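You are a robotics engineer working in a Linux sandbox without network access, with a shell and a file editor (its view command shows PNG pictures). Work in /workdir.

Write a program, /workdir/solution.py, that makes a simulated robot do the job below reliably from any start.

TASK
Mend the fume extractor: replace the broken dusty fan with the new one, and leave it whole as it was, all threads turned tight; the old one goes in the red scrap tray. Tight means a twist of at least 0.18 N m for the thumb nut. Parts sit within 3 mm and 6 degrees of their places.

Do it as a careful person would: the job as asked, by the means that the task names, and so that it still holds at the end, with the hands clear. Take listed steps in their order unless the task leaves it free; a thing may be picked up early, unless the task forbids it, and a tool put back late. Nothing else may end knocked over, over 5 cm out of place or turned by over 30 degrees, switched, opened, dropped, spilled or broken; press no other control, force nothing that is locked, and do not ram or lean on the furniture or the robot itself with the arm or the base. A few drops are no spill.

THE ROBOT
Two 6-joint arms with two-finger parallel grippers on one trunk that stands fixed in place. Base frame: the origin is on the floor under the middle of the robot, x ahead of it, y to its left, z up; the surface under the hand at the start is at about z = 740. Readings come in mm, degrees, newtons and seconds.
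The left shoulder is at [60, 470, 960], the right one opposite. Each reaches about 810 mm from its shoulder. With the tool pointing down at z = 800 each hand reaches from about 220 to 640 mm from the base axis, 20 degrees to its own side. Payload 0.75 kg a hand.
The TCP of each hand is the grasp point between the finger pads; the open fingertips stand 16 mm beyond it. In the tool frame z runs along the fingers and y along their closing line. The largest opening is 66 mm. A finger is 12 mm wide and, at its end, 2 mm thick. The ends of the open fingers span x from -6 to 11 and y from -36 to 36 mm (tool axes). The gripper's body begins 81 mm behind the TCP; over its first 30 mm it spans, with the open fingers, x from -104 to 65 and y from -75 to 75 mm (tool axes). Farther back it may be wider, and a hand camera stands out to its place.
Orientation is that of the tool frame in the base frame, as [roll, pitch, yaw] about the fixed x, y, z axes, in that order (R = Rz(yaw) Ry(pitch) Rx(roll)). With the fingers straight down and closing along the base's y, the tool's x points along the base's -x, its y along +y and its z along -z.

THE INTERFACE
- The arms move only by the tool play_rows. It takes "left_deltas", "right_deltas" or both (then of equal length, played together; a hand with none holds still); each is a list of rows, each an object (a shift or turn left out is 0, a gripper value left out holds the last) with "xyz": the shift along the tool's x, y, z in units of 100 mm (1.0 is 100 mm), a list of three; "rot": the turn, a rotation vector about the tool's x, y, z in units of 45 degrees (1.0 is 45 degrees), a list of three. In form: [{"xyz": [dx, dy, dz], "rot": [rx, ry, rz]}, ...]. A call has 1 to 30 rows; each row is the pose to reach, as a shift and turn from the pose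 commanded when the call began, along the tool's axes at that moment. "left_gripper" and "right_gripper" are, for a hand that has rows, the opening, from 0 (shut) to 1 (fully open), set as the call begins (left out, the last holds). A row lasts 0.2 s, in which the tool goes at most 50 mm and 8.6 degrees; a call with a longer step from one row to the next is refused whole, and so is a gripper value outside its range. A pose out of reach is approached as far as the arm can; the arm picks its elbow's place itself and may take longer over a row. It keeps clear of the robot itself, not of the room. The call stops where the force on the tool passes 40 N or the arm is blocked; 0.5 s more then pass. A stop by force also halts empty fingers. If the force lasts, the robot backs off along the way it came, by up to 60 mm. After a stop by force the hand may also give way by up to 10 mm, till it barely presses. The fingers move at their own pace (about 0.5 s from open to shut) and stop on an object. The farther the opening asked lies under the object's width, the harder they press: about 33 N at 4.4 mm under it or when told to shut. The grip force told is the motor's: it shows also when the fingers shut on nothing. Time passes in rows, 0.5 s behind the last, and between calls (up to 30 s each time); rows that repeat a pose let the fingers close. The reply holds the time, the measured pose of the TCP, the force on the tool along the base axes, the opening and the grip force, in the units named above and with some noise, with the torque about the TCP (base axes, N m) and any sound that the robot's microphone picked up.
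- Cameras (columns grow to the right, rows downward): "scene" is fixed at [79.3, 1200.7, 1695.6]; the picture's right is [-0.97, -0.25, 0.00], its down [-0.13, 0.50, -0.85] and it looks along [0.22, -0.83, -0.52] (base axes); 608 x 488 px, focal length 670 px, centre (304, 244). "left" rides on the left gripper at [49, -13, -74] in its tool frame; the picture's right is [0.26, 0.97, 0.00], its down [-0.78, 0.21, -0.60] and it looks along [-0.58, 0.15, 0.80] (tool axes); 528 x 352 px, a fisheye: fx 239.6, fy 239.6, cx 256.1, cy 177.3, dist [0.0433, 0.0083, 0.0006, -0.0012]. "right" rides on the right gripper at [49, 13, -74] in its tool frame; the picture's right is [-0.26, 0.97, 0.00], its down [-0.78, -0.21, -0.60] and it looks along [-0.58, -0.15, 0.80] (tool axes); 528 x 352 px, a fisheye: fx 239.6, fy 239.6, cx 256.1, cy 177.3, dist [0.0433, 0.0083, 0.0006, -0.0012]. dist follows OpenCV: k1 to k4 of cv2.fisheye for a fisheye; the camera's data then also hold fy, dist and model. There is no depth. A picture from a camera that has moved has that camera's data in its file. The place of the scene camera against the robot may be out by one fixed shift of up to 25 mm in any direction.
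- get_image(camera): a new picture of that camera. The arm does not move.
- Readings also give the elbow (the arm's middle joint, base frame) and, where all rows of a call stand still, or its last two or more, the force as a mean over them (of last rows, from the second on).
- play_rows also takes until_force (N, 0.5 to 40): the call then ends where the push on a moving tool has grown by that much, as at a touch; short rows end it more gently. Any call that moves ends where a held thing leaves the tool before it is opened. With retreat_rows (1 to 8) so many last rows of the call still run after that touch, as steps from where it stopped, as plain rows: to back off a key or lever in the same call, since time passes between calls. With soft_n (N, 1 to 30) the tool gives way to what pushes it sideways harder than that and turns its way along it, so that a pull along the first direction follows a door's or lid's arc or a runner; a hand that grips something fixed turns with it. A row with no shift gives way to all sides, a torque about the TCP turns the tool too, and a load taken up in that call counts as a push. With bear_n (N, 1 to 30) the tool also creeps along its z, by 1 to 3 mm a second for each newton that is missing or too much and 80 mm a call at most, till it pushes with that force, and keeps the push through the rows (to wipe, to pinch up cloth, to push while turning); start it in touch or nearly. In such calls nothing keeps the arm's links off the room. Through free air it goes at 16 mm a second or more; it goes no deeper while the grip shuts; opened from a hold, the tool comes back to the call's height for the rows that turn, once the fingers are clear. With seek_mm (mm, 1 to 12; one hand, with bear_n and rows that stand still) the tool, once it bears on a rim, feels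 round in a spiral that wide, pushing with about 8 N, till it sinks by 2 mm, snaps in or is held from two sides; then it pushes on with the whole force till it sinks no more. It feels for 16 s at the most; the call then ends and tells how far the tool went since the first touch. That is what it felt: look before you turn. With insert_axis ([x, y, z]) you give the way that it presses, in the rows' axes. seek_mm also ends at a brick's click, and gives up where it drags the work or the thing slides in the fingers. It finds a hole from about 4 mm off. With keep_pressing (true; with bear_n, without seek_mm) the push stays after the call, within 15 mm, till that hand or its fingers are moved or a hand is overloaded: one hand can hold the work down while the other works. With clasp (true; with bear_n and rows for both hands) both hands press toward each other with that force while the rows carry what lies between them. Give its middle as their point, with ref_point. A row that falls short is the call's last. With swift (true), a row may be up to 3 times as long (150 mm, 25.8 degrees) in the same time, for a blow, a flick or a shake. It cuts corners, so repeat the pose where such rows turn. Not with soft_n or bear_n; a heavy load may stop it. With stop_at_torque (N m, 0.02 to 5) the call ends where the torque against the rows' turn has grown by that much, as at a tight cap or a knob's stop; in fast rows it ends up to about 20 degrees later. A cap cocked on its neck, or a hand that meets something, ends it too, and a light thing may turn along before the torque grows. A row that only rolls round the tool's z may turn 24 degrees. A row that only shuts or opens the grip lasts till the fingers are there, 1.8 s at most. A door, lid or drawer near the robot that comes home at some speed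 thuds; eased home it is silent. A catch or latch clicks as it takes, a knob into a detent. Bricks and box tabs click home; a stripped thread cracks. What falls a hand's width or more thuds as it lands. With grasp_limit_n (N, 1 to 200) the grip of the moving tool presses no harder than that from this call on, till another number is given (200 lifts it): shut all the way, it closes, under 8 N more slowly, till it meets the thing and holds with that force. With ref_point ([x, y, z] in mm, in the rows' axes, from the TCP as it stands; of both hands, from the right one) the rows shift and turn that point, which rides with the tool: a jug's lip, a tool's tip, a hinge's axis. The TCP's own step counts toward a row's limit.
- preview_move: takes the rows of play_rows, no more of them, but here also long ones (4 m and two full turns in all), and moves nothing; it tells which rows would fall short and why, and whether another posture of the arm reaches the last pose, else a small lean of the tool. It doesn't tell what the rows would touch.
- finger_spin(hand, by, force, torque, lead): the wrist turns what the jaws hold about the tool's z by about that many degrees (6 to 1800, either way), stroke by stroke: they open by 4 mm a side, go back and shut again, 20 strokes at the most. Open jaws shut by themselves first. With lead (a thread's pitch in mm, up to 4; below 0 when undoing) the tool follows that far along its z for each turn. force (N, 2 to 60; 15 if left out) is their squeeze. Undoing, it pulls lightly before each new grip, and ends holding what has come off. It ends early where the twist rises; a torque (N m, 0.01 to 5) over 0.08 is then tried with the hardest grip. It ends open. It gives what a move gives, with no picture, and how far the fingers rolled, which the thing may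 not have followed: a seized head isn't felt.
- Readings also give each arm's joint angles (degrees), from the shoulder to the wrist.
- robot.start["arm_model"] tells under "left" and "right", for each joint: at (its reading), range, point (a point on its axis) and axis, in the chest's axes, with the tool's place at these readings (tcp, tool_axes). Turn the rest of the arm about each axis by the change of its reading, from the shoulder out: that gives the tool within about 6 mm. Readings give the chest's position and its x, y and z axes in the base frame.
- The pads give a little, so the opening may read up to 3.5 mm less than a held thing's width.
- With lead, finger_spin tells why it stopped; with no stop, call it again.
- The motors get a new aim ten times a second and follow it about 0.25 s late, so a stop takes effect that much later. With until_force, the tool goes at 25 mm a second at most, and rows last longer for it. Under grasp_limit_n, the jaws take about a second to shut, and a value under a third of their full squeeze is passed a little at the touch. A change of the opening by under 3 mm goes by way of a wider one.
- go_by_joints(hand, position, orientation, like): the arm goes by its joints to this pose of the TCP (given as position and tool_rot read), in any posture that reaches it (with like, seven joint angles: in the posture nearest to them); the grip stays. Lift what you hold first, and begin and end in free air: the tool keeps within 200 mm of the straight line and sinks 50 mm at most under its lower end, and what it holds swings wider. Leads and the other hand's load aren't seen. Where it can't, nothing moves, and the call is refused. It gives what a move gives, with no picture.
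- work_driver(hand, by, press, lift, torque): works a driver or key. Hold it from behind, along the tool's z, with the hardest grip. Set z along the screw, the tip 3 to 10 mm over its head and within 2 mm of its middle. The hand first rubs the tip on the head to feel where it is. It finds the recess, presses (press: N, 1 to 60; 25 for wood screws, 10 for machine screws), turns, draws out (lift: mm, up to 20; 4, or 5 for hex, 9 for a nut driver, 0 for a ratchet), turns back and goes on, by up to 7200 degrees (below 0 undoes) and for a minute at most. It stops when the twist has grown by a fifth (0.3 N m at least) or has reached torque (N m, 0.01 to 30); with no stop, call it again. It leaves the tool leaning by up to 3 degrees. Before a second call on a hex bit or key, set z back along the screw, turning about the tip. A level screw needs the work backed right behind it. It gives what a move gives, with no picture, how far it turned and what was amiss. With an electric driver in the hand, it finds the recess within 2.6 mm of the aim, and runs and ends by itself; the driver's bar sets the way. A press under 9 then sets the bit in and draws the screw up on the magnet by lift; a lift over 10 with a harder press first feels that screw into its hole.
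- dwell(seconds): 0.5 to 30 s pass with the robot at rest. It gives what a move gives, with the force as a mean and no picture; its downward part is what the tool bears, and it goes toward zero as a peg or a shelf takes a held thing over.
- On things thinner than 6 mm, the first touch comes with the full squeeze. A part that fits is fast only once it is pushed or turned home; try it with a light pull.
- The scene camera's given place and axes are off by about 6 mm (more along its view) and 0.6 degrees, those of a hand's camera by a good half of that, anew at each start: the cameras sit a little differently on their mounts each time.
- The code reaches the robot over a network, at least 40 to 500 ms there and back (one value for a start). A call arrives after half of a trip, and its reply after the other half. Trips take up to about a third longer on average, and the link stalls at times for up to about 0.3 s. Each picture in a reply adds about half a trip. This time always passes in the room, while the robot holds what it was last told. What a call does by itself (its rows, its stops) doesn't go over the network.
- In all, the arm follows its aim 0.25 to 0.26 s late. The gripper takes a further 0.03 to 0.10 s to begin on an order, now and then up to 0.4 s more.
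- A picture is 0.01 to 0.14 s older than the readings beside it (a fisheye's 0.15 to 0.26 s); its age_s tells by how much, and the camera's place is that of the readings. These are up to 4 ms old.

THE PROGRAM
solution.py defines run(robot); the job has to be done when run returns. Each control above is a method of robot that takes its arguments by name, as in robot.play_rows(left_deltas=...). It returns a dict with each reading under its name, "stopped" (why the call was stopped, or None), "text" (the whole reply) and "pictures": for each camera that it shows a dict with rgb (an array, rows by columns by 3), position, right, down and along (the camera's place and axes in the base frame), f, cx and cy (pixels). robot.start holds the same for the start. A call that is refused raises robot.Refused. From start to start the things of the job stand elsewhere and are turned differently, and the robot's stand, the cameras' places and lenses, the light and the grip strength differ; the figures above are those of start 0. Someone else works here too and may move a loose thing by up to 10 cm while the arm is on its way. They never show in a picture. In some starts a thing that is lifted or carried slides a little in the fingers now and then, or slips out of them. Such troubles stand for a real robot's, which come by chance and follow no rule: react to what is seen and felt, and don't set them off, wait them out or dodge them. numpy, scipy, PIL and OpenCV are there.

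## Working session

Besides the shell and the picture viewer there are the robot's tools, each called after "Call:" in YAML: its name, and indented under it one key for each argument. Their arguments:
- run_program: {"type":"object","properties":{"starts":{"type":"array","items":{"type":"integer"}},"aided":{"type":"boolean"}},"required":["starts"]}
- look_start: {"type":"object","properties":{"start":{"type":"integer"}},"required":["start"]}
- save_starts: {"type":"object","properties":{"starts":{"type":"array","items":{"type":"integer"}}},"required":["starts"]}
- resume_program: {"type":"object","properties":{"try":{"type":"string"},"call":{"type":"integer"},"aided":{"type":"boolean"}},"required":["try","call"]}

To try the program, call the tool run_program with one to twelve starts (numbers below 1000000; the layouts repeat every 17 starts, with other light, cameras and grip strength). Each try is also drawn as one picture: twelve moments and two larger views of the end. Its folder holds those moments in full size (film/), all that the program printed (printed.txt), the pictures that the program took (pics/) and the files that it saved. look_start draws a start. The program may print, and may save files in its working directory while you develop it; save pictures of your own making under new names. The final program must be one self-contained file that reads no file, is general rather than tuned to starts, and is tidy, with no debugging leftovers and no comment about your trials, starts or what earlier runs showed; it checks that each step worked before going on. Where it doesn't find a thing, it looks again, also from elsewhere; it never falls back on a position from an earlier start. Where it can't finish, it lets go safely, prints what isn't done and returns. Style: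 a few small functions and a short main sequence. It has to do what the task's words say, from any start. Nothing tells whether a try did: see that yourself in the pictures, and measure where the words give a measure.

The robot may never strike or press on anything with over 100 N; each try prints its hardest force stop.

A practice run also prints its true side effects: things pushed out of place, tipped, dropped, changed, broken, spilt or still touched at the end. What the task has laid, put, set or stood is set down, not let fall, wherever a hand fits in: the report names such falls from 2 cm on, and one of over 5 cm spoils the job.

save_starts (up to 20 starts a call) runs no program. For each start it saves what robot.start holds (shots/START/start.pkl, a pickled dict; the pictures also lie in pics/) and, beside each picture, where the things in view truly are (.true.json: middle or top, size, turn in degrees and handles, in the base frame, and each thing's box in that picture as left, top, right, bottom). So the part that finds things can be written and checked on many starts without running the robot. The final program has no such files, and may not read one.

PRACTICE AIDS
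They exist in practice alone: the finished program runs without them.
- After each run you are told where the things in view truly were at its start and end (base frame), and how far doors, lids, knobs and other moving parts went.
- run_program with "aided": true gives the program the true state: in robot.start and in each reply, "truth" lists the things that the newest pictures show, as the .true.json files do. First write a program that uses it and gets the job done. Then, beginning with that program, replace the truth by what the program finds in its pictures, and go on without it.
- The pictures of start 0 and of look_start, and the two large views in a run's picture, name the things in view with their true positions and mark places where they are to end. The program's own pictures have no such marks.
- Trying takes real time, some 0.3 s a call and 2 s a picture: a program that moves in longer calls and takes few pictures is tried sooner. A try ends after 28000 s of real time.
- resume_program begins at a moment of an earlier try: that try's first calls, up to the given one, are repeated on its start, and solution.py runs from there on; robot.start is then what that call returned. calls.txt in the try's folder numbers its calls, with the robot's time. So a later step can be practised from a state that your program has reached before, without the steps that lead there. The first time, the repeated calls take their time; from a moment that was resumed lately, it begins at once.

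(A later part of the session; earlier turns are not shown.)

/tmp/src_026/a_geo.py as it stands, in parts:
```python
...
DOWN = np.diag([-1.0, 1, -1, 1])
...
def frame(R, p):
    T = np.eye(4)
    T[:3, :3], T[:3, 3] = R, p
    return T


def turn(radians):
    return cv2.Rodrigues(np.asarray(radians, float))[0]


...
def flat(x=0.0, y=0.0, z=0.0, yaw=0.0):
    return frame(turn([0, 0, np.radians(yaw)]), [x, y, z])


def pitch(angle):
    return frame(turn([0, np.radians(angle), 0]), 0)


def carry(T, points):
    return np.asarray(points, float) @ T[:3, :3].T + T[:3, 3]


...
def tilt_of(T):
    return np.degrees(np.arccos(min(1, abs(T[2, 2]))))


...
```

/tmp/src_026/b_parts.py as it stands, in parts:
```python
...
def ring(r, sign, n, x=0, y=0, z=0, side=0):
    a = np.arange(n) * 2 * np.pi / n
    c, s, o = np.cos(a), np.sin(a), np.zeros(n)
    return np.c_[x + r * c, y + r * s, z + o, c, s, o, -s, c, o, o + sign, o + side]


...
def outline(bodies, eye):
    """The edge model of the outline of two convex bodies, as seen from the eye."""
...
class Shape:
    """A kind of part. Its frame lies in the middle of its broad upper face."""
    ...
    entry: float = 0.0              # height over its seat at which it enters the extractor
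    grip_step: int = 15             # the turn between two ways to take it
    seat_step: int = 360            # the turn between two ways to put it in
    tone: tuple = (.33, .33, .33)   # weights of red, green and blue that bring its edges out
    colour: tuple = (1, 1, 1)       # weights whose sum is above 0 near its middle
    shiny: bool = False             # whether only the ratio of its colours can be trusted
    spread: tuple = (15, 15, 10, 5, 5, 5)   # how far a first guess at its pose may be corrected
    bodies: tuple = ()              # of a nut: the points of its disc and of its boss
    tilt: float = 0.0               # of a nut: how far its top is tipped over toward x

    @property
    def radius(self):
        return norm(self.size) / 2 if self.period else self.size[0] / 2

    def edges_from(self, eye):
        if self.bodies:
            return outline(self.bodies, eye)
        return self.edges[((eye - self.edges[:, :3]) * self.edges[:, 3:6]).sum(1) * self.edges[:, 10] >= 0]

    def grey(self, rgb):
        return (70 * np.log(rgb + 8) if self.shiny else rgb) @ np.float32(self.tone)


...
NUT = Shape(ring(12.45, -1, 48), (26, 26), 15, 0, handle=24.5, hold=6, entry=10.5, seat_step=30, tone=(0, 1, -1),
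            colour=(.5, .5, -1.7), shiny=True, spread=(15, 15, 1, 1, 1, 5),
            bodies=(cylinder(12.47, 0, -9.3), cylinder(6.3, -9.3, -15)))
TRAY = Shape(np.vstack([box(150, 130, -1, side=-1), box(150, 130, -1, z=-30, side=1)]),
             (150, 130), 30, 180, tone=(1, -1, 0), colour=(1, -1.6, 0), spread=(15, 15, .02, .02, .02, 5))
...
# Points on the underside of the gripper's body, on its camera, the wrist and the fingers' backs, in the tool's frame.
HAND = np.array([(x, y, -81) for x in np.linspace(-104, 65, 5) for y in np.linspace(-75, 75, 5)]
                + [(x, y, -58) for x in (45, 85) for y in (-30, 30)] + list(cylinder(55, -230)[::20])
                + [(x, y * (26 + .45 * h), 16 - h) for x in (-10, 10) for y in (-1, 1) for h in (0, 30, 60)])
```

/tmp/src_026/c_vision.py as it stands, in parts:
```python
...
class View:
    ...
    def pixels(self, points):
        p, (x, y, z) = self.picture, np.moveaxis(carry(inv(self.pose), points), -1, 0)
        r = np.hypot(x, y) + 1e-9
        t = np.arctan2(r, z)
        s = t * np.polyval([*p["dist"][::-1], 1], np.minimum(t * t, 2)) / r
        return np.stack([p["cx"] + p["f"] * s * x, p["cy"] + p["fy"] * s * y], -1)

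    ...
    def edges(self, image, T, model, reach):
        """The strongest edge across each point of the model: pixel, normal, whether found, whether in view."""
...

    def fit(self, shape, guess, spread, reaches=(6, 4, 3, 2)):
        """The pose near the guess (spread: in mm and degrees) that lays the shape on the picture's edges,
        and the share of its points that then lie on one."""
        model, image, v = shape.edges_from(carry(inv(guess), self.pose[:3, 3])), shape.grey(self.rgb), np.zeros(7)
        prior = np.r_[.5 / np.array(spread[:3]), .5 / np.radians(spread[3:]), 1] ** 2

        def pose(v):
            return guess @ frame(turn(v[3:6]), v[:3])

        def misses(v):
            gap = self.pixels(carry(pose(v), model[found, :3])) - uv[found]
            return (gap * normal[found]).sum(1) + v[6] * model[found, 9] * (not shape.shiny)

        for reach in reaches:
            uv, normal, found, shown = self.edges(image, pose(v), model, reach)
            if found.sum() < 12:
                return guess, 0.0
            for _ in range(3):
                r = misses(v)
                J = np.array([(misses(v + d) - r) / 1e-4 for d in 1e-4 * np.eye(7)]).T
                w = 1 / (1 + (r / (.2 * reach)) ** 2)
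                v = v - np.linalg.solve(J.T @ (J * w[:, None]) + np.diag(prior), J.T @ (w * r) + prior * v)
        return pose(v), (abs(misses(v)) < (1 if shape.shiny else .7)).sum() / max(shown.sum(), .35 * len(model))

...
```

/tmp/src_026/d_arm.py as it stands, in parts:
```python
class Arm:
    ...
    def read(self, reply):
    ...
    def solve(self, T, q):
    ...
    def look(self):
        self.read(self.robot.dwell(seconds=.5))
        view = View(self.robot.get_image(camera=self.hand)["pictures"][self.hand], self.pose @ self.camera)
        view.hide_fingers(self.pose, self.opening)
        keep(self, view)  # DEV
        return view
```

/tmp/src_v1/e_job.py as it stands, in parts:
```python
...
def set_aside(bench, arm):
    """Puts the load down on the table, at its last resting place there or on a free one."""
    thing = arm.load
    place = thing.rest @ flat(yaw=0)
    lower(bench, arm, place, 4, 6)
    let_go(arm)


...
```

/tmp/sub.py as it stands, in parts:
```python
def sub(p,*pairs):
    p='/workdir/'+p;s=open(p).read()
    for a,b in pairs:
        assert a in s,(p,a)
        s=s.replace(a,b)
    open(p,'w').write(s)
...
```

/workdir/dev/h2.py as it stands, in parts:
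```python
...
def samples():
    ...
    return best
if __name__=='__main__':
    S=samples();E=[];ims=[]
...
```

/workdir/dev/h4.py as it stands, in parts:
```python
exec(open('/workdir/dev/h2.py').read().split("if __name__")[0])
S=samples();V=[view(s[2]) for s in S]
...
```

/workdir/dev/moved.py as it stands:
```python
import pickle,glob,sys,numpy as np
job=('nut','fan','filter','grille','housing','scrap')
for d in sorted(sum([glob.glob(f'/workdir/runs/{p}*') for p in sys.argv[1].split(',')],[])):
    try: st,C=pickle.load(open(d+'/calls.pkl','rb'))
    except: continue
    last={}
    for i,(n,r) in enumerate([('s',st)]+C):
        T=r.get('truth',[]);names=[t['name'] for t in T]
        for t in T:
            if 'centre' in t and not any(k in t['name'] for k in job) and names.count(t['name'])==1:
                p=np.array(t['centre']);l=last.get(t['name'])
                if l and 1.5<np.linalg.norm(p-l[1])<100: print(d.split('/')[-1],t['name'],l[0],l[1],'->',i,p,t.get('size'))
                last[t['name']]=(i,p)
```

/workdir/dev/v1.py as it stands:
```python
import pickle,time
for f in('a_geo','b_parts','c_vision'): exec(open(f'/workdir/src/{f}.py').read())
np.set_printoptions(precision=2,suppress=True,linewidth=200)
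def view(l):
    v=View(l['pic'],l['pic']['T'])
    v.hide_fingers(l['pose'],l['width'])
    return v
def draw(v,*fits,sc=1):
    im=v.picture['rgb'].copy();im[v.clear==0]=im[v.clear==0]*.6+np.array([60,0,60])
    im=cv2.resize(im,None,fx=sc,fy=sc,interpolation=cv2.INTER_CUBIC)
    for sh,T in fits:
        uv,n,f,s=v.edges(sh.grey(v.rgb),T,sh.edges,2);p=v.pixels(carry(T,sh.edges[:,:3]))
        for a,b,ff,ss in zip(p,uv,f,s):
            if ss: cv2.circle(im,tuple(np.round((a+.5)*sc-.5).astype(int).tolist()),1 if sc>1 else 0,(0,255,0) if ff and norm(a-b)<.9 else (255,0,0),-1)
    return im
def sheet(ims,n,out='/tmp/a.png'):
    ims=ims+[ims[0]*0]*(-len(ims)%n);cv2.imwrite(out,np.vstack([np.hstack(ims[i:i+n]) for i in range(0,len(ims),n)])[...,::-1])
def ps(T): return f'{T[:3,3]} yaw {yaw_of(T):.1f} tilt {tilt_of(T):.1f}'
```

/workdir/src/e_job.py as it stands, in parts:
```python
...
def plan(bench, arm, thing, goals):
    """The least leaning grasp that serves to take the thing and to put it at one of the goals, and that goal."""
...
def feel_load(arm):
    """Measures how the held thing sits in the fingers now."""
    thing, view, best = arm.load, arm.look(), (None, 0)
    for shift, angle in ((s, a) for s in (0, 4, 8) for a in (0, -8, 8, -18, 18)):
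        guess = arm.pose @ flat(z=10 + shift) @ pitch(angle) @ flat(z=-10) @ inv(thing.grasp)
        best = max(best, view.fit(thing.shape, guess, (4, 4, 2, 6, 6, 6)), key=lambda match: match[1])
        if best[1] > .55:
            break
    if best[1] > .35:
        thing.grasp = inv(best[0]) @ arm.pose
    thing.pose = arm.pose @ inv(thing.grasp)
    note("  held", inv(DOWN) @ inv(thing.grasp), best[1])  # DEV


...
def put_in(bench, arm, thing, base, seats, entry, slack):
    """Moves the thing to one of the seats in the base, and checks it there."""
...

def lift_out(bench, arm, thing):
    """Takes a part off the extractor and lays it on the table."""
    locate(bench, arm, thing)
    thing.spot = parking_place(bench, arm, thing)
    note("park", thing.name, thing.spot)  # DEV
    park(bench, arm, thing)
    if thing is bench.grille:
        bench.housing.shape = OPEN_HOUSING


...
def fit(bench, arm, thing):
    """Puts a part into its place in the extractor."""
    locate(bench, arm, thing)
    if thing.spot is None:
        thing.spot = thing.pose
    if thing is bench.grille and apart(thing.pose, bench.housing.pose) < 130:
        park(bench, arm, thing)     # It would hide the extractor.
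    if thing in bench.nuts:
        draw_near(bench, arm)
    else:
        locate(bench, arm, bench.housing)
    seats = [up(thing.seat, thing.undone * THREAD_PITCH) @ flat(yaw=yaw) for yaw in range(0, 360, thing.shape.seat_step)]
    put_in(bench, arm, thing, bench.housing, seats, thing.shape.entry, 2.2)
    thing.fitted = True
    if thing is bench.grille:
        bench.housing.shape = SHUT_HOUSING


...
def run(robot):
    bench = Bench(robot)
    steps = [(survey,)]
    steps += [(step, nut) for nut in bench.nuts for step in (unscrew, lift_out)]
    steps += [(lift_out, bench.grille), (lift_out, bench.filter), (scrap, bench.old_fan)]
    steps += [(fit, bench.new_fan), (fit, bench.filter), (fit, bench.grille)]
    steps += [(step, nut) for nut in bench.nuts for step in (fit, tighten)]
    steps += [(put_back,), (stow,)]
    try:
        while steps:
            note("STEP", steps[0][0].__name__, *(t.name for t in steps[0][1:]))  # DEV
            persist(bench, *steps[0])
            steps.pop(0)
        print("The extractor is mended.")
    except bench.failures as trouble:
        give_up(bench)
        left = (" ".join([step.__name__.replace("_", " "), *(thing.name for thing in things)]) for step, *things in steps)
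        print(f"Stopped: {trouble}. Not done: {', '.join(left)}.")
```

```bash
cd /workdir; cat > dev/h5.py <<'E'
exec(open('/workdir/dev/h2.py').read().split("if __name__")[0])
from multiprocessing import Pool
S=samples();V=[view(s[2]) for s in S]
def fit(self, shape, guess, spread, hole, pivot,reaches=(6, 4, 3, 2)):
        m0, image, v = shape.edges_from(carry(inv(guess), self.pose[:3, 3])), shape.grey(self.rgb), np.zeros(7)
        bright=70*np.log(self.rgb[...,0]+8)
        model=np.vstack([m0,hole])
        prior = np.r_[.5 / np.array(spread[:3]), .5 / np.radians(spread[3:]), 1] ** 2
        def pose(v):
            return pivot @ frame(turn(v[3:6]), v[:3])@inv(pivot)@guess
        def misses(v):
            gap = self.pixels(carry(pose(v), model[found, :3])) - uv[found]
            return (gap * normal[found]).sum(1)+v[6]*(model[found,9]>0)
        for reach in reaches:
            uv, normal, found, shown = (np.concatenate(x) for x in zip(self.edges(image, pose(v), m0, reach),self.edges(bright, pose(v), hole, reach))) if len(hole) else self.edges(image, pose(v), m0, reach)
            if found.sum() < 12:
                return guess, 0.0
            for _ in range(3):
                r = misses(v)
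                J = np.array([(misses(v + d) - r) / 1e-4 for d in 1e-4 * np.eye(7)]).T
                w = 1 / (1 + (r / (.2 * reach)) ** 2)
                v = v - np.linalg.solve(J.T @ (J * w[:, None]) + np.diag(prior), J.T @ (w * r) + prior * v)
        return pose(v), (abs(misses(v)) < 1).sum() / max(shown.sum(), .35 * len(model))
def test(a):
    name,spread,hole=a
    G=flat(z=6)@DOWN;A=[]
    for (d,c,l,first,old,true),v in zip(S,V):
        A.append([(shift,angle,*fit(v,NUT,l['pose']@flat(z=10+shift)@pitch(angle)@flat(z=-10)@inv(G),spread,hole,l['pose']@flat(z=10))) for shift,angle in product((0,4,8),(0,-8,8,-18,18))])
    out=''
    for pen in (.005,.01,.02):
      E=[]
      for (d,c,l,first,old,true),a in zip(S,A):
        s,an,T,q=max(a,key=lambda m:m[3]-pen*(m[0]+tilt_of(inv(l['pose'])@m[2])))
        rel=inv(l['pose'])@T;ax=-rel[:3,2]
        E.append((first,old,tilt_of(T),true,q,tilt_of(l['pose']),np.degrees(ax[0]),np.degrees(ax[1]),*carry(rel,[0,0,-15])))
      E=np.array(E);e=E[:,2]-E[:,3];f=(E[:,0]>0)&(E[:,3]<=1)
      out+=f"{name} {spread} pen {pen} err mean {e.mean():.2f} rms {np.sqrt((e**2).mean()):.2f} max {abs(e).max():.1f} mean {E[f,6:].mean(0)} sd {E[f,6:].std(0)} q {np.percentile(E[:,4],[0,2,50])} {S[abs(e).argmax()][:2]}\n"
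    return out
if __name__=='__main__':
  no=np.zeros((0,11));H=ring(2.7,1,20)
  with Pool(8) as p:
    for o in p.map(test,[(n,s,h) for n,h in (('no',no),('hole',H)) for s in ((4,1,2,1,4,4),(4,1,4,1,2,4),(4,2,3,1.5,3,6),(4,.5,3,.5,3,6))]): print(o,end='')
E
nproc; time OMP_NUM_THREADS=1 python3 dev/h5.py
```

```text
2
no (4, 1, 2, 1, 4, 4) pen 0.005 err mean 1.80 rms 2.79 max 8.9 mean [-0.62  0.07 -0.28 -0.09 21.48] sd [2.73 0.27 1.29 0.26 1.73] q [0.78 0.85 0.97] ('026_start39', 734)
no (4, 1, 2, 1, 4, 4) pen 0.01 err mean 1.63 rms 2.61 max 10.8 mean [-0.19  0.1  -0.17 -0.08 21.4 ] sd [2.38 0.32 1.19 0.28 1.77] q [0.76 0.84 0.97] ('027_start43', 819)
no (4, 1, 2, 1, 4, 4) pen 0.02 err mean 1.60 rms 2.64 max 9.7 mean [-0.09  0.11 -0.15 -0.08 21.4 ] sd [1.92 0.21 1.08 0.23 1.66] q [0.75 0.79 0.97] ('027_start43', 795)
no (4, 1, 4, 1, 2, 4) pen 0.005 err mean 1.84 rms 3.28 max 17.9 mean [-1.02  0.05 -0.35 -0.11 21.51] sd [3.36 0.25 1.22 0.2  1.75] q [0.78 0.85 0.97] ('/025_start6', 869)
no (4, 1, 4, 1, 2, 4) pen 0.01 err mean 1.59 rms 2.85 max 10.4 mean [-0.37  0.1  -0.25 -0.1  21.5 ] sd [1.64 0.16 1.06 0.16 1.75] q [0.74 0.8  0.97] ('027_start43', 768)
no (4, 1, 4, 1, 2, 4) pen 0.02 err mean 1.57 rms 3.08 max 16.1 mean [-0.12  0.13 -0.2  -0.09 21.47] sd [0.57 0.12 0.96 0.16 1.68] q [0.74 0.76 0.94] ('027_start43', 895)
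no (4, 2, 3, 1.5, 3, 6) pen 0.005 err mean 1.96 rms 3.23 max 11.7 mean [-0.18  0.13 -0.13 -0.07 21.34] sd [3.28 0.74 1.32 0.32 1.81] q [0.83 0.88 0.97] ('027_start48', 727)
no (4, 2, 3, 1.5, 3, 6) pen 0.01 err mean 1.71 rms 3.09 max 14.6 mean [-0.06  0.21 -0.11 -0.06 21.33] sd [2.65 0.65 1.21 0.31 1.76] q [0.76 0.84 0.97] ('026_start39', 613)
no (4, 2, 3, 1.5, 3, 6) pen 0.02 err mean 1.95 rms 3.79 max 15.5 mean [-0.14  0.25 -0.16 -0.05 21.39] sd [1.63 0.48 1.02 0.26 1.64] q [0.69 0.76 0.94] ('027_start43', 768)
no (4, 0.5, 3, 0.5, 3, 6) pen 0.005 err mean 2.07 rms 3.33 max 13.7 mean [-0.61  0.02 -0.24 -0.09 21.41] sd [3.23 0.45 1.29 0.27 1.8 ] q [0.78 0.87 0.97] ('026_start39', 613)
no (4, 0.5, 3, 0.5, 3, 6) pen 0.01 err mean 1.74 rms 2.94 max 13.7 mean [-0.28  0.01 -0.18 -0.1  21.4 ] sd [2.34 0.29 1.11 0.22 1.67] q [0.76 0.82 0.97] ('026_start39', 613)
no (4, 0.5, 3, 0.5, 3, 6) pen 0.02 err mean 1.87 rms 3.45 max 14.6 mean [-0.22  0.02 -0.2  -0.1  21.44] sd [1.24 0.06 0.94 0.16 1.63] q [0.69 0.77 0.94] ('027_start43', 768)
hole (4, 1, 2, 1, 4, 4) pen 0.005 err mean 1.03 rms 1.84 max 7.1 mean [-0.27 -0.02 -0.19 -0.1  21.41] sd [1.81 0.5  1.07 0.17 1.62] q [0.67 0.73 0.89] ('027_start45', 566)
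hole (4, 1, 2, 1, 4, 4) pen 0.01 err mean 0.93 rms 1.71 max 7.8 mean [-0.17  0.   -0.16 -0.1  21.39] sd [1.67 0.52 1.03 0.17 1.6 ] q [0.64 0.7  0.89] ('027_start43', 850)
hole (4, 1, 2, 1, 4, 4) pen 0.02 err mean 0.79 rms 1.55 max 8.8 mean [ 0.02 -0.03 -0.12 -0.1  21.37] sd [1.35 0.48 1.   0.17 1.6 ] q [0.64 0.68 0.88] ('027_start43', 850)
hole (4, 1, 4, 1, 2, 4) pen 0.005 err mean 1.47 rms 2.44 max 12.4 mean [-0.35 -0.09 -0.2  -0.1  21.38] sd [2.7  0.43 1.12 0.16 1.62] q [0.68 0.72 0.87] ('027_start54', 610)
hole (4, 1, 4, 1, 2, 4) pen 0.01 err mean 1.10 rms 1.99 max 9.0 mean [-0.35 -0.07 -0.21 -0.1  21.41] sd [2.15 0.39 1.09 0.16 1.62] q [0.67 0.71 0.87] ('026_start42', 508)
hole (4, 1, 4, 1, 2, 4) pen 0.02 err mean 1.09 rms 2.38 max 15.7 mean [-0.04 -0.06 -0.17 -0.1  21.44] sd [1.44 0.36 1.01 0.16 1.65] q [0.61 0.67 0.87] ('027_start43', 768)
hole (4, 2, 3, 1.5, 3, 6) pen 0.005 err mean 1.14 rms 2.10 max 10.6 mean [-0.37  0.01 -0.19 -0.09 21.37] sd [1.94 0.9  1.01 0.24 1.63] q [0.67 0.73 0.89] ('027_start54', 610)
hole (4, 2, 3, 1.5, 3, 6) pen 0.01 err mean 1.04 rms 1.96 max 9.1 mean [-0.26  0.01 -0.16 -0.09 21.36] sd [1.86 0.91 1.01 0.24 1.61] q [0.66 0.72 0.88] ('027_start43', 850)
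hole (4, 2, 3, 1.5, 3, 6) pen 0.02 err mean 0.85 rms 1.71 max 9.1 mean [-0.12  0.01 -0.16 -0.09 21.38] sd [1.36 0.77 0.99 0.23 1.62] q [0.61 0.68 0.87] ('027_start43', 850)
hole (4, 0.5, 3, 0.5, 3, 6) pen 0.005 err mean 1.15 rms 1.98 max 8.0 mean [-0.33 -0.03 -0.18 -0.1  21.37] sd [2.01 0.47 1.08 0.17 1.66] q [0.7  0.74 0.89] ('026_start42', 508)
hole (4, 0.5, 3, 0.5, 3, 6) pen 0.01 err mean 1.05 rms 1.93 max 8.5 mean [-0.23 -0.   -0.17 -0.09 21.37] sd [1.89 0.51 1.08 0.17 1.64] q [0.66 0.72 0.89] ('027_start43', 829)
hole (4, 0.5, 3, 0.5, 3, 6) pen 0.02 err mean 1.09 rms 2.25 max 12.9 mean [-0.05 -0.03 -0.13 -0.09 21.35] sd [1.32 0.32 0.99 0.16 1.61] q [0.62 0.7  0.87] ('027_start43', 858)
real	4m35.002s
user	8m58.356s
sys	0m1.930s
```

```bash
cd /workdir; python3 - <<'E'
exec(open('/tmp/sub.py').read())
sub('src/c_vision.py',
('''    def fit(self, shape, guess, spread, reaches=(6, 4, 3, 2)):
        """The pose near the guess (spread: in mm and degrees) that lays the shape on the picture's edges,
        and the share of its points that then lie on one."""
''','''    def fit(self, shape, guess, spread, reaches=(6, 4, 3, 2), pivot=np.eye(4)):
        """The pose near the guess that lays the shape on the picture's edges, and the share of its points that
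        then lie on one. The spread is in mm and degrees, along and about the axes of the pivot in the shape."""
'''),
("return guess @ frame(turn(v[3:6]), v[:3])","return guess @ pivot @ frame(turn(v[3:6]), v[:3]) @ inv(pivot)"))
sub('src/b_parts.py',
("    tilt: float = 0.0               # of a nut: how far","    hole: tuple = ()                # of a nut: the edge models to add to their outline\n    tilt: float = 0.0               # of a nut: how far"),
("return outline(self.bodies, eye)","return np.vstack([outline(self.bodies, eye), *self.hole])"))
E
cat > dev/h6.py <<'E'
exec(open('/workdir/dev/h2.py').read().split("if __name__")[0])
from multiprocessing import Pool
S=samples();V=[view(s[2]) for s in S]
def test(a):
    tone,r,spread,good=a
    sh=replace(NUT,tone=tone,hole=(ring(r,1,20),));G=flat(z=6)@DOWN;E=[]
    for (d,c,l,first,old,true),v in zip(S,V):
        best=(None,0,0)
        for shift,angle in product((0,4,8),(0,-8,8,-18,18)):
            T,q=v.fit(sh,l['pose']@flat(z=10+shift)@pitch(angle)@flat(z=-10)@inv(G),spread,pivot=G@flat(z=10))
            best=max(best,(T,q-.01*(shift+abs(angle)),q),key=lambda m:m[1])
            if best[1]>good: break
        T,_,q=best
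        rel=inv(l['pose'])@T;ax=-rel[:3,2]
        E.append((first,old,tilt_of(T),true,q,tilt_of(l['pose']),np.degrees(ax[0]),np.degrees(ax[1]),*carry(rel,[0,0,-15])))
    E=np.array(E);e=E[:,2]-E[:,3];f=(E[:,0]>0)&(E[:,3]<=1)
    return f"{a} err mean {e.mean():.2f} rms {np.sqrt((e**2).mean()):.2f} max {abs(e).max():.1f} mean {E[f,6:].mean(0)} sd {E[f,6:].std(0)} q {np.percentile(E[:,4],[0,2,50])} {S[abs(e).argmax()][:2]}"
if __name__=='__main__':
  with Pool(2) as p:
    for o in p.map(test,[((t,1,-1),r,(4,1,2,1,4,4),.7) for t in (0,.2,.4,.7) for r in (2.9,3.1)]): print(o)
E
time OMP_NUM_THREADS=1 python3 dev/h6.py
```

```text
((0, 1, -1), 2.9, (4, 1, 2, 1, 4, 4), 0.7) err mean 3.09 rms 4.30 max 20.3 mean [ 1.81  0.14  0.22 -0.07 21.16] sd [3.84 0.55 1.12 0.26 1.63] q [0.38 0.55 0.71] ('027_start54', 302)
((0, 1, -1), 3.1, (4, 1, 2, 1, 4, 4), 0.7) err mean 3.34 rms 4.61 max 20.8 mean [ 0.32  0.14 -0.01 -0.07 21.22] sd [4.58 0.51 1.4  0.21 1.72] q [0.36 0.54 0.7 ] ('027_start54', 302)
((0.2, 1, -1), 2.9, (4, 1, 2, 1, 4, 4), 0.7) err mean 3.05 rms 4.21 max 19.3 mean [ 1.46  0.14  0.12 -0.07 21.28] sd [3.56 0.62 1.15 0.2  1.6 ] q [0.35 0.54 0.73] ('027_start51', 282)
((0.2, 1, -1), 3.1, (4, 1, 2, 1, 4, 4), 0.7) err mean 3.27 rms 4.51 max 20.9 mean [ 0.89  0.18  0.02 -0.07 21.31] sd [4.2  0.51 1.35 0.25 1.65] q [0.38 0.53 0.71] ('027_start54', 302)
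((0.4, 1, -1), 2.9, (4, 1, 2, 1, 4, 4), 0.7) err mean 3.31 rms 4.32 max 12.5 mean [ 1.14  0.15 -0.01 -0.09 21.45] sd [3.66 0.62 1.18 0.25 1.59] q [0.46 0.55 0.74] ('027_start43', 877)
((0.4, 1, -1), 3.1, (4, 1, 2, 1, 4, 4), 0.7) err mean 3.37 rms 4.50 max 21.1 mean [ 0.62  0.16 -0.11 -0.1  21.48] sd [4.49 0.6  1.43 0.26 1.66] q [0.43 0.55 0.73] ('027_start54', 302)
((0.7, 1, -1), 2.9, (4, 1, 2, 1, 4, 4), 0.7) err mean 3.01 rms 3.90 max 10.4 mean [ 0.83  0.16 -0.19 -0.15 21.71] sd [3.91 0.64 1.3  0.25 1.6 ] q [0.52 0.57 0.76] ('027_start47', 913)
((0.7, 1, -1), 3.1, (4, 1, 2, 1, 4, 4), 0.7) err mean 2.91 rms 3.73 max 11.7 mean [ 0.65  0.19 -0.23 -0.15 21.73] sd [4.23 0.61 1.39 0.28 1.59] q [0.51 0.56 0.75] ('027_start47', 913)
real	2m5.053s
user	3m45.480s
sys	0m1.465s
```

```bash
cd /workdir; python3 - <<'E'
exec(open('/tmp/sub.py').read())
sub('src/c_vision.py',
('''        model, image, v = shape.edges_from(carry(inv(guess), self.pose[:3, 3])), shape.grey(self.rgb), np.zeros(7)
''','''        model, v = shape.edges_from(carry(inv(guess), self.pose[:3, 3])), np.zeros(7)
        parts = [(shape.grey(self.rgb), model)] + [(70 * np.log(self.rgb[..., 0] + 8), hole) for hole in shape.holes]
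        model = np.vstack([model, *shape.holes])
        glare = np.maximum(model[:, 9], 0) if shape.shiny else model[:, 9]      # Bright parts look a little larger.
'''),
("v[6] * model[found, 9] * (not shape.shiny)","v[6] * glare[found]"),
("            uv, normal, found, shown = self.edges(image, pose(v), model, reach)\n",
 "            edges = [self.edges(image, pose(v), part, reach) for image, part in parts]\n            uv, normal, found, shown = map(np.concatenate, zip(*edges))\n"))
sub('src/b_parts.py',
("    hole: tuple = ()                # of a nut: the edge models to add to their outline\n","    holes: tuple = ()               # of a nut: edge models that show by their brightness alone\n"),
("return np.vstack([outline(self.bodies, eye), *self.hole])","return outline(self.bodies, eye)"))
sub('dev/h6.py',("hole=(","holes=("),("[((t,1,-1),r,(4,1,2,1,4,4),.7) for t in (0,.2,.4,.7) for r in (2.9,3.1)]","[((0,1,-1),r,(4,1,2,1,4,4),g) for g in (.55,.7,.8) for r in (2.7,3.0)]"))
E
time OMP_NUM_THREADS=1 python3 dev/h6.py
```

```text
((0, 1, -1), 2.7, (4, 1, 2, 1, 4, 4), 0.55) err mean 0.70 rms 1.43 max 7.8 mean [-0.23  0.03 -0.2  -0.09 21.43] sd [1.37 0.31 1.   0.17 1.57] q [0.61 0.65 0.87] ('027_start43', 850)
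((0, 1, -1), 3.0, (4, 1, 2, 1, 4, 4), 0.55) err mean 1.01 rms 1.98 max 18.4 mean [ 0.86 -0.01  0.03 -0.07 21.29] sd [1.49 0.51 0.96 0.17 1.59] q [0.55 0.81 0.91] ('027_start51', 282)
((0, 1, -1), 2.7, (4, 1, 2, 1, 4, 4), 0.7) err mean 0.75 rms 1.51 max 7.8 mean [-0.28  0.03 -0.21 -0.09 21.44] sd [1.5  0.31 1.02 0.17 1.58] q [0.64 0.69 0.87] ('027_start43', 850)
((0, 1, -1), 3.0, (4, 1, 2, 1, 4, 4), 0.7) err mean 0.94 rms 1.64 max 7.9 mean [ 0.86 -0.01  0.03 -0.07 21.29] sd [1.49 0.51 0.96 0.17 1.59] q [0.78 0.81 0.91] ('027_start43', 850)
((0, 1, -1), 2.7, (4, 1, 2, 1, 4, 4), 0.8) err mean 0.79 rms 1.50 max 7.3 mean [-0.4   0.02 -0.24 -0.1  21.45] sd [1.63 0.33 1.04 0.17 1.57] q [0.64 0.69 0.87] ('026_start39', 734)
((0, 1, -1), 3.0, (4, 1, 2, 1, 4, 4), 0.8) err mean 0.94 rms 1.64 max 7.9 mean [ 0.86 -0.01  0.03 -0.07 21.29] sd [1.49 0.51 0.96 0.17 1.59] q [0.78 0.81 0.91] ('027_start43', 850)
real	0m30.302s
user	0m45.295s
sys	0m1.092s
```

```bash
cd /workdir; sed -i 's/q-.01\*(shift+abs(angle))/q/; s/for g in (.55,.7,.8) for r in (2.7,3.0)/for g in (.6,.65,.7) for r in (2.8,2.9)/' dev/h6.py; OMP_NUM_THREADS=1 python3 dev/h6.py; python3 - <<'E'
import glob,re,numpy as np,collections
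Q=collections.defaultdict(list)
for f in glob.glob('/workdir/runs/02[67]*/log.txt'):
    for l in open(f):
        if 'STEP' in l: s=l.split('STEP ')[1].strip()
        if '  held' in l: Q[s].append(float(l.split()[-1]))
for k,v in Q.items(): print(k,len(v),np.percentile(v,[0,5,25,50]))
E
```

```text
((0, 1, -1), 2.8, (4, 1, 2, 1, 4, 4), 0.6) err mean 0.78 rms 1.49 max 8.1 mean [ 0.3   0.03 -0.08 -0.08 21.36] sd [1.46 0.42 0.98 0.17 1.56] q [0.67 0.73 0.89] ('027_start43', 850)
((0, 1, -1), 2.9, (4, 1, 2, 1, 4, 4), 0.6) err mean 0.88 rms 1.58 max 7.9 mean [ 0.65  0.02 -0.01 -0.07 21.31] sd [1.53 0.48 0.96 0.17 1.57] q [0.74 0.79 0.91] ('027_start43', 850)
((0, 1, -1), 2.8, (4, 1, 2, 1, 4, 4), 0.65) err mean 0.78 rms 1.49 max 8.1 mean [ 0.3   0.03 -0.08 -0.08 21.36] sd [1.46 0.42 0.98 0.17 1.56] q [0.67 0.73 0.89] ('027_start43', 850)
((0, 1, -1), 2.9, (4, 1, 2, 1, 4, 4), 0.65) err mean 0.88 rms 1.58 max 7.9 mean [ 0.65  0.02 -0.01 -0.07 21.31] sd [1.53 0.48 0.96 0.17 1.57] q [0.74 0.79 0.91] ('027_start43', 850)
((0, 1, -1), 2.8, (4, 1, 2, 1, 4, 4), 0.7) err mean 0.79 rms 1.51 max 8.1 mean [ 0.21  0.02 -0.1  -0.09 21.37] sd [1.54 0.43 1.01 0.18 1.57] q [0.7  0.73 0.89] ('027_start43', 850)
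((0, 1, -1), 2.9, (4, 1, 2, 1, 4, 4), 0.7) err mean 0.88 rms 1.58 max 7.9 mean [ 0.65  0.02 -0.01 -0.07 21.31] sd [1.53 0.48 0.96 0.17 1.57] q [0.74 0.79 0.91] ('027_start43', 850)
lift_out thumb nut 84 [0.82   0.8615 0.9175 0.97  ]
lift_out grille 42 [0.89  0.91  0.92  0.945]
lift_out filter 42 [0.59   0.82   0.8525 0.87  ]
scrap old fan 60 [0.69   0.7    0.7475 0.77  ]
fit new fan 44 [0.56   0.59   0.6625 0.715 ]
fit filter 53 [0.58  0.792 0.84  0.87 ]
fit grille 44 [0.82   0.8215 0.87   0.9   ]
fit thumb nut 156 [0.74 0.84 0.91 0.94]
```

```bash
cd /workdir; python3 - <<'E'
exec(open('/tmp/sub.py').read())
sub('src/e_job.py',
('''    thing, view, best = arm.load, arm.look(), (None, 0)
    for shift, angle in ((s, a) for s in (0, 4, 8) for a in (0, -8, 8, -18, 18)):
        guess = arm.pose @ flat(z=10 + shift) @ pitch(angle) @ flat(z=-10) @ inv(thing.grasp)
        best = max(best, view.fit(thing.shape, guess, (4, 4, 2, 6, 6, 6)), key=lambda match: match[1])
        if best[1] > .55:
''','''    thing, view, best = arm.load, arm.look(), (None, 0)
    shape, pads = HELD_NUT if thing.shape is NUT else thing.shape, thing.grasp @ flat(z=10)
    for shift, angle in product((0, 4, 8), (0, -8, 8, -18, 18)):
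        guess = arm.pose @ flat(z=10 + shift) @ pitch(angle) @ inv(pads)
        best = max(best, view.fit(shape, guess, (4, 1, 2, 1, 4, 4), pivot=pads), key=lambda match: match[1])
        if best[1] > .6:
'''),
('''    if thing.spot is None:
        thing.spot = thing.pose
    if thing is bench.grille and apart''','''    if thing.spot is None:
        thing.spot = thing.pose
    if thing is bench.grille and apart'''),
('''    put_in(bench, arm, thing, bench.housing, seats, thing.shape.entry, 2.2)
''','''    try:
        plan(bench, arm, thing, [bench.housing.pose @ seat for seat in seats])
    except Trouble:
        set_aside(bench, arm, thing)    # No one grasp serves both where it lies and at its seat.
    put_in(bench, arm, thing, bench.housing, seats, thing.shape.entry, 2.2)
'''),
('''def lift_out(bench, arm, thing):
    """Takes a part off the extractor and lays it on the table."""''','''def set_aside(bench, arm, thing):
    """Lays a part on a free place of the table."""'''),
("(unscrew, lift_out)","(unscrew, set_aside)"),
("(lift_out, bench.grille), (lift_out, bench.filter)","(set_aside, bench.grille), (set_aside, bench.filter)"))
sub('src/b_parts.py',
("TRAY = Shape(","HELD_NUT = replace(NUT, holes=(ring(2.8, 1, 20),))\nTRAY = Shape("),
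('''HAND = np.array([(x, y, -81) for x in np.linspace(-104, 65, 5) for y in np.linspace(-75, 75, 5)]
''','''HAND = np.array([(x, y, -81) for x in np.linspace(-104, 65, 5) for y in (-38, 0, 38)]
                + [(x, y, -81) for x in (-36, 23) for y in (-75, 75)]
'''))
E
grep -n "lift_out" src/*.py dev/*.py dev/*.sh | head; dev/mk.sh -; cat dev/sum.sh
```

```text
dev/t20.py:3:    for s in [(survey,),(unscrew,nut),(lift_out,nut)]: persist(bench,*s)
dev/w2.py:7:        if 'STEP lift_out filter' in ln: opn=True
#!/bin/bash
# troubles, stuck lowerings and plans of a run
for d in /workdir/runs/$1*; do echo "== $(basename $d) $(cat $d/printed.txt | head -c 100)"; awk '/STEP/{s=$0} /TROUBLE|relay|stopped in row/ && !/torque grew/ {print substr($0,1,130)} /plan/ && !/ 597 0 / {print substr($0,1,60)} /lowered/{split($0,a,"[][]"); split(a[4],b," "); if (b[3]>5) n++} /  go 5/{g++} END{print "   stuck",n+0,"unsettled",g+0}' $d/log.txt | head -${2:-14}; done
```

Call:
run_program:
  starts: [52,43,55,56,57,58,59,60]
  aided: true

```text
start 52: the program ran to its end; ended at 1385 s after 858 calls; force stops 0; side effects: none; picture: runs/028_start52/film.png
truly, at the start (base frame, mm): extractor housing middle [323.0, -176.0, 789.0], turned -64.0 degrees; new fan middle [471.0, -381.0, 758.0], turned 13.0 degrees; carbon filter middle [323.0, -176.0, 805.0], turned -64.0 degrees; extractor grille middle [323.0, -176.0, 828.0], turned -64.0 degrees; thumb nut middle [296.0, -120.0, 829.0], turned -64.0 degrees; thumb nut middle [350.0, -232.0, 829.0], turned -64.0 degrees; scrap top [408.0, 173.0, 744.0], turned -68.0 degrees; red scrap tray middle [408.0, 173.0, 755.0], turned -68.0 degrees; leaflet middle [643.0, -118.0, 873.0], turned -90.0 degrees; green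 plug middle [384.0, 396.0, 746.0], turned -90.0 degrees
truly, at the end (base frame, mm): extractor housing middle [320.0, -178.0, 789.0], turned -64.0 degrees; carbon filter middle [320.0, -178.0, 805.0], turned -64.0 degrees; extractor grille middle [320.0, -179.0, 828.0], turned -63.0 degrees; thumb nut middle [293.0, -122.0, 829.0], turned -93.0 degrees; thumb nut middle [348.0, -233.0, 829.0], turned -105.0 degrees; broken dusty fan middle [408.0, 174.0, 762.0], turned -68.0 degrees; scrap top [408.0, 173.0, 744.0], turned -68.0 degrees; green plug middle [384.0, 396.0, 746.0], turned -90.0 degrees; yellow plug middle [384.0, 510.0, 746.0], turned -90.0 degrees; red scrap tray middle [408.0, 173.0, 755.0], turned -68.0 degrees
The extractor is mended.

start 43: the program ran to its end; ended at 1306 s after 776 calls; force stops 0; side effects: none; picture: runs/028_start43/film.png
truly, at the start (base frame, mm): extractor housing middle [391.0, -60.0, 789.0], turned -75.0 degrees; new fan middle [522.0, -307.0, 758.0], turned -161.0 degrees; carbon filter middle [391.0, -60.0, 805.0], turned -75.0 degrees; extractor grille middle [391.0, -60.0, 828.0], turned -75.0 degrees; thumb nut middle [375.0, 0.0, 829.0], turned -75.0 degrees; thumb nut middle [407.0, -119.0, 829.0], turned -75.0 degrees; scrap top [395.0, 143.0, 744.0], turned -66.0 degrees; red scrap tray middle [395.0, 143.0, 755.0], turned -66.0 degrees
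truly, at the end (base frame, mm): extractor housing middle [387.0, -63.0, 789.0], turned -77.0 degrees; carbon filter middle [388.0, -63.0, 805.0], turned -77.0 degrees; extractor grille middle [388.0, -64.0, 828.0], turned -77.0 degrees; thumb nut middle [373.0, -3.0, 829.0], turned -127.0 degrees; thumb nut middle [401.0, -124.0, 829.0], turned -97.0 degrees; broken dusty fan middle [396.0, 142.0, 762.0], turned -66.0 degrees; scrap top [395.0, 143.0, 744.0], turned -66.0 degrees; red scrap tray middle [395.0, 143.0, 755.0], turned -66.0 degrees
The extractor is mended.

start 55: the program ran to its end; ended at 1438 s after 894 calls; force stops 0; side effects: none; picture: runs/028_start55/film.png
truly, at the start (base frame, mm): extractor housing middle [354.0, -84.0, 789.0], turned -167.0 degrees; new fan middle [431.0, -341.0, 758.0], turned -123.0 degrees; carbon filter middle [354.0, -84.0, 805.0], turned -167.0 degrees; extractor grille middle [354.0, -84.0, 828.0], turned -167.0 degrees; thumb nut middle [415.0, -70.0, 829.0], turned -167.0 degrees; thumb nut middle [294.0, -98.0, 829.0], turned -167.0 degrees; scrap top [329.0, 158.0, 744.0], turned -93.0 degrees; red scrap tray middle [329.0, 158.0, 755.0], turned -93.0 degrees; leaflet middle [675.0, 59.0, 873.0], turned -78.0 degrees; green plug middle [384.0, 496.0, 746.0], turned -90.0 degrees
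truly, at the end (base frame, mm): extractor housing middle [353.0, -87.0, 789.0], turned -165.0 degrees; carbon filter middle [353.0, -87.0, 805.0], turned -165.0 degrees; extractor grille middle [354.0, -87.0, 828.0], turned -166.0 degrees; thumb nut middle [413.0, -72.0, 829.0], turned 157.0 degrees; thumb nut middle [293.0, -103.0, 829.0], turned 167.0 degrees; broken dusty fan middle [327.0, 151.0, 762.0], turned 178.0 degrees; scrap top [329.0, 157.0, 744.0], turned -93.0 degrees; red scrap tray middle [329.0, 157.0, 755.0], turned -93.0 degrees
The extractor is mended.

start 56: the program ran to its end; ended at 1844 s after 1022 calls; force stops 2, the hardest at 54 N; side effects: none; picture: runs/028_start56/film.png
truly, at the start (base frame, mm): extractor housing middle [439.0, -120.0, 789.0], turned -66.0 degrees; new fan middle [412.0, -284.0, 758.0], turned -67.0 degrees; carbon filter middle [439.0, -120.0, 805.0], turned -66.0 degrees; extractor grille middle [439.0, -120.0, 828.0], turned -66.0 degrees; thumb nut middle [414.0, -63.0, 829.0], turned -66.0 degrees; thumb nut middle [465.0, -177.0, 829.0], turned -66.0 degrees; scrap top [384.0, 115.0, 744.0], turned -106.0 degrees; red scrap tray middle [384.0, 115.0, 755.0], turned -106.0 degrees; green plug middle [434.0, 346.0, 746.0], turned -90.0 degrees; yellow plug middle [434.0, 460.0, 746.0], turned -90.0 degrees
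truly, at the end (base frame, mm): extractor housing middle [437.0, -121.0, 789.0], turned -65.0 degrees; new fan middle [437.0, -121.0, 772.0], turned -65.0 degrees; carbon filter middle [437.0, -122.0, 805.0], turned -65.0 degrees; extractor grille middle [437.0, -122.0, 828.0], turned -65.0 degrees; thumb nut middle [411.0, -65.0, 829.0], turned -159.0 degrees; thumb nut middle [463.0, -178.0, 829.0], turned 19.0 degrees; broken dusty fan middle [385.0, 118.0, 762.0], turned -15.0 degrees; scrap top [384.0, 115.0, 744.0], turned -106.0 degrees; yellow plug middle [434.0, 460.0, 746.0], turned -90.0 degrees; green plug middle [434.0, 346.0, 746.0], turned -90.0 degrees
The extractor is mended.

start 57: the program ran to its end; ended at 1449 s after 775 calls; force stops 0; side effects: none; picture: runs/028_start57/film.png
truly, at the start (base frame, mm): extractor housing middle [297.0, -221.0, 789.0], turned -96.0 degrees; new fan middle [259.0, -406.0, 758.0], turned -165.0 degrees; carbon filter middle [297.0, -221.0, 805.0], turned -96.0 degrees; extractor grille middle [297.0, -221.0, 828.0], turned -96.0 degrees; thumb nut middle [303.0, -159.0, 829.0], turned -96.0 degrees; thumb nut middle [290.0, -283.0, 829.0], turned -96.0 degrees; scrap top [326.0, 75.0, 744.0], turned -71.0 degrees; yellow plug middle [384.0, 460.0, 746.0], turned -90.0 degrees; green plug middle [384.0, 346.0, 746.0], turned -90.0 degrees; leaflet middle [600.0, -263.0, 873.0], turned -85.0 degrees; wiring chart middle [694.0, 640.0, 906.0], turned -90.0 degrees
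truly, at the end (base frame, mm): extractor housing middle [293.0, -221.0, 789.0], turned -99.0 degrees; carbon filter middle [294.0, -221.0, 805.0], turned -99.0 degrees; extractor grille middle [294.0, -220.0, 828.0], turned -99.0 degrees; thumb nut middle [303.0, -160.0, 829.0], turned -128.0 degrees; thumb nut middle [284.0, -282.0, 829.0], turned -136.0 degrees; broken dusty fan middle [318.0, 75.0, 762.0], turned -71.0 degrees; scrap top [326.0, 75.0, 744.0], turned -71.0 degrees; yellow plug middle [384.0, 460.0, 746.0], turned -90.0 degrees; green plug middle [384.0, 346.0, 746.0], turned -90.0 degrees; leaflet middle [600.0, -263.0, 873.0], turned -85.0 degrees
The extractor is mended.

start 58: the program ran to its end; ended at 1098 s after 745 calls; force stops 0; side effects: none; picture: runs/028_start58/film.png
truly, at the start (base frame, mm): extractor housing middle [457.0, -153.0, 789.0], turned -95.0 degrees; new fan middle [367.0, -418.0, 758.0], turned 4.0 degrees; carbon filter middle [457.0, -153.0, 805.0], turned -95.0 degrees; extractor grille middle [457.0, -153.0, 828.0], turned -95.0 degrees; thumb nut middle [462.0, -91.0, 829.0], turned -95.0 degrees; thumb nut middle [451.0, -214.0, 829.0], turned -95.0 degrees; scrap top [320.0, 37.0, 744.0], turned -58.0 degrees; red scrap tray middle [320.0, 37.0, 755.0], turned -58.0 degrees; leaflet middle [711.0, -241.0, 873.0], turned -94.0 degrees; green plug middle [384.0, 346.0, 746.0], turned -90.0 degrees; safety goggles middle [730.0, -618.0, 777.0], turned -105.0 degrees
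truly, at the end (base frame, mm): extractor housing middle [455.0, -153.0, 789.0], turned -95.0 degrees; new fan middle [455.0, -154.0, 772.0], turned -5.0 degrees; carbon filter middle [455.0, -153.0, 805.0], turned -95.0 degrees; extractor grille middle [456.0, -153.0, 828.0], turned -95.0 degrees; thumb nut middle [460.0, -92.0, 829.0], turned -177.0 degrees; thumb nut middle [449.0, -215.0, 829.0], turned 161.0 degrees; broken dusty fan middle [323.0, 38.0, 762.0], turned -58.0 degrees; scrap top [320.0, 37.0, 744.0], turned -58.0 degrees; yellow plug middle [384.0, 460.0, 746.0], turned -90.0 degrees; green plug middle [384.0, 346.0, 746.0], turned -90.0 degrees
The extractor is mended.

start 59: the program ran to its end; ended at 1254 s after 731 calls; force stops 0; side effects: none; picture: runs/028_start59/film.png
truly, at the start (base frame, mm): extractor housing middle [324.0, -239.0, 789.0], turned -69.0 degrees; new fan middle [477.0, -376.0, 758.0], turned -55.0 degrees; carbon filter middle [324.0, -239.0, 805.0], turned -69.0 degrees; extractor grille middle [324.0, -239.0, 828.0], turned -69.0 degrees; thumb nut middle [302.0, -182.0, 829.0], turned -69.0 degrees; thumb nut middle [347.0, -297.0, 829.0], turned -69.0 degrees; scrap top [303.0, -35.0, 744.0], turned -90.0 degrees; red scrap tray middle [303.0, -35.0, 755.0], turned -90.0 degrees; leaflet middle [651.0, -71.0, 873.0], turned -85.0 degrees
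truly, at the end (base frame, mm): extractor housing middle [322.0, -241.0, 789.0], turned -68.0 degrees; new fan middle [322.0, -241.0, 772.0], turned 22.0 degrees; carbon filter middle [322.0, -241.0, 805.0], turned -68.0 degrees; extractor grille middle [321.0, -241.0, 828.0], turned -68.0 degrees; thumb nut middle [299.0, -183.0, 829.0], turned -95.0 degrees; thumb nut middle [345.0, -298.0, 829.0], turned -167.0 degrees; broken dusty fan middle [303.0, -35.0, 762.0], turned -91.0 degrees; scrap top [303.0, -35.0, 744.0], turned -90.0 degrees; yellow plug middle [334.0, 460.0, 746.0], turned -90.0 degrees; green plug middle [334.0, 346.0, 746.0], turned -90.0 degrees
The extractor is mended.

start 60: the program ran to its end; ended at 1539 s after 777 calls; force stops 0; side effects: none; picture: runs/028_start60/film.png
truly, at the start (base frame, mm): extractor housing middle [391.0, -60.0, 789.0], turned -75.0 degrees; new fan middle [522.0, -307.0, 758.0], turned -161.0 degrees; carbon filter middle [391.0, -60.0, 805.0], turned -75.0 degrees; extractor grille middle [391.0, -60.0, 828.0], turned -75.0 degrees; thumb nut middle [375.0, 0.0, 829.0], turned -75.0 degrees; thumb nut middle [407.0, -120.0, 829.0], turned -75.0 degrees; scrap top [395.0, 143.0, 744.0], turned -66.0 degrees; red scrap tray middle [395.0, 143.0, 755.0], turned -66.0 degrees
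truly, at the end (base frame, mm): extractor housing middle [388.0, -62.0, 789.0], turned -76.0 degrees; carbon filter middle [389.0, -62.0, 805.0], turned -76.0 degrees; extractor grille middle [389.0, -62.0, 828.0], turned -76.0 degrees; thumb nut middle [373.0, -2.0, 829.0], turned -110.0 degrees; thumb nut middle [404.0, -123.0, 829.0], turned -111.0 degrees; broken dusty fan middle [398.0, 146.0, 762.0], turned -66.0 degrees; scrap top [395.0, 143.0, 744.0], turned -66.0 degrees; red scrap tray middle [395.0, 143.0, 755.0], turned -66.0 degrees
The extractor is mended.
```

```bash
cd /workdir; dev/sum.sh 028 30; python3 dev/moved.py 028; cat dev/calls.py
```

```text
== 028_start43 The extractor is mended.
[393] plan old fan 597 16 roll 2.79 8.34 [395.67 141.79 769.
   stuck 2 unsettled 1
== 028_start52 The extractor is mended.
[357]   >> play_rows ['stopped in row 9 (right hand): the held thing left the tool; the commanded pose is now the measured one']
[358] TROUBLE the filter slipped out of the fingers
[424] relay [256.   -16.   766.39] yaw 0.0 tilt 0.0
   stuck 0 unsettled 4
== 028_start55 The extractor is mended.
[134] TROUBLE the hand did not get to the thumb nut
[428] plan old fan 597 16 roll -33.32 -1.34 [333.32 154.94 7
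   stuck 5 unsettled 10
== 028_start56 The extractor is mended.
[161]   >> play_rows ['heard: thud', 'stopped in row 10 (right hand): the held thing left the tool; the commanded pose is now the 
[162] TROUBLE the thumb nut slipped out of the fingers
[224]   >> play_rows ['stops so far: 1, the hardest at 54 N', 'stopped in row 2 (right hand): the force on the tool passed its lim
[225] TROUBLE the right hand was stopped: stopped in row 2 (right hand): the force on the tool passed its limit at 54 N (the readi
[229]   >> play_rows ['stops so far: 2, the hardest at 54 N', 'stopped in row 2 (right hand): the force on the tool passed its lim
[231]   >> play_rows ['stops so far: 2, the hardest at 54 N', "stopped in row 1 (right hand): the force on the tool changed by as 
[293] plan thumb nut 597 40 roll 26.37 -151.10 [ 403.35 -491
[587] relay [276.   -16.   764.87] yaw 0.0 tilt 0.0
   stuck 0 unsettled 6
== 028_start57 The extractor is mended.
[374] plan old fan 597 8 roll 12.54 1.02 [304.76  77.38 768.
   stuck 0 unsettled 4
== 028_start58 The extractor is mended.
   stuck 0 unsettled 2
== 028_start59 The extractor is mended.
   stuck 0 unsettled 0
== 028_start60 The extractor is mended.
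[391] plan old fan 597 16 roll 2.10 8.53 [396.1  141.77 768.
   stuck 2 unsettled 1
import pickle,sys,numpy as np
np.set_printoptions(precision=2,suppress=True,linewidth=220)
import glob
d=glob.glob(f'/workdir/runs/{sys.argv[1]}*')[0]
st,C=pickle.load(open(d+'/calls.pkl','rb'));h=sys.argv[4] if len(sys.argv)>4 else 'right'
names=sys.argv[5].split(',') if len(sys.argv)>5 else ['housing']
for i in range(int(sys.argv[2]),min(len(C),int(sys.argv[3]))):
    n,r=C[i]
    if h+'_position' not in r: print(i+1,n);continue
    t=[(x['centre'],x['yaw']) for x in r.get('truth',[]) if any(k in x['name'] for k in names) and 'centre' in x] if n=='get_image' else ''
    print(i+1,n[:5],r['time_s'],r[h+'_position'],'q',r[h+'_joint angles'],'F',r[h+'_force'],'M',r[h+'_wrist_torque'],'w',r[h+'_gripper_width'],r.get('stopped') or '',t)
```

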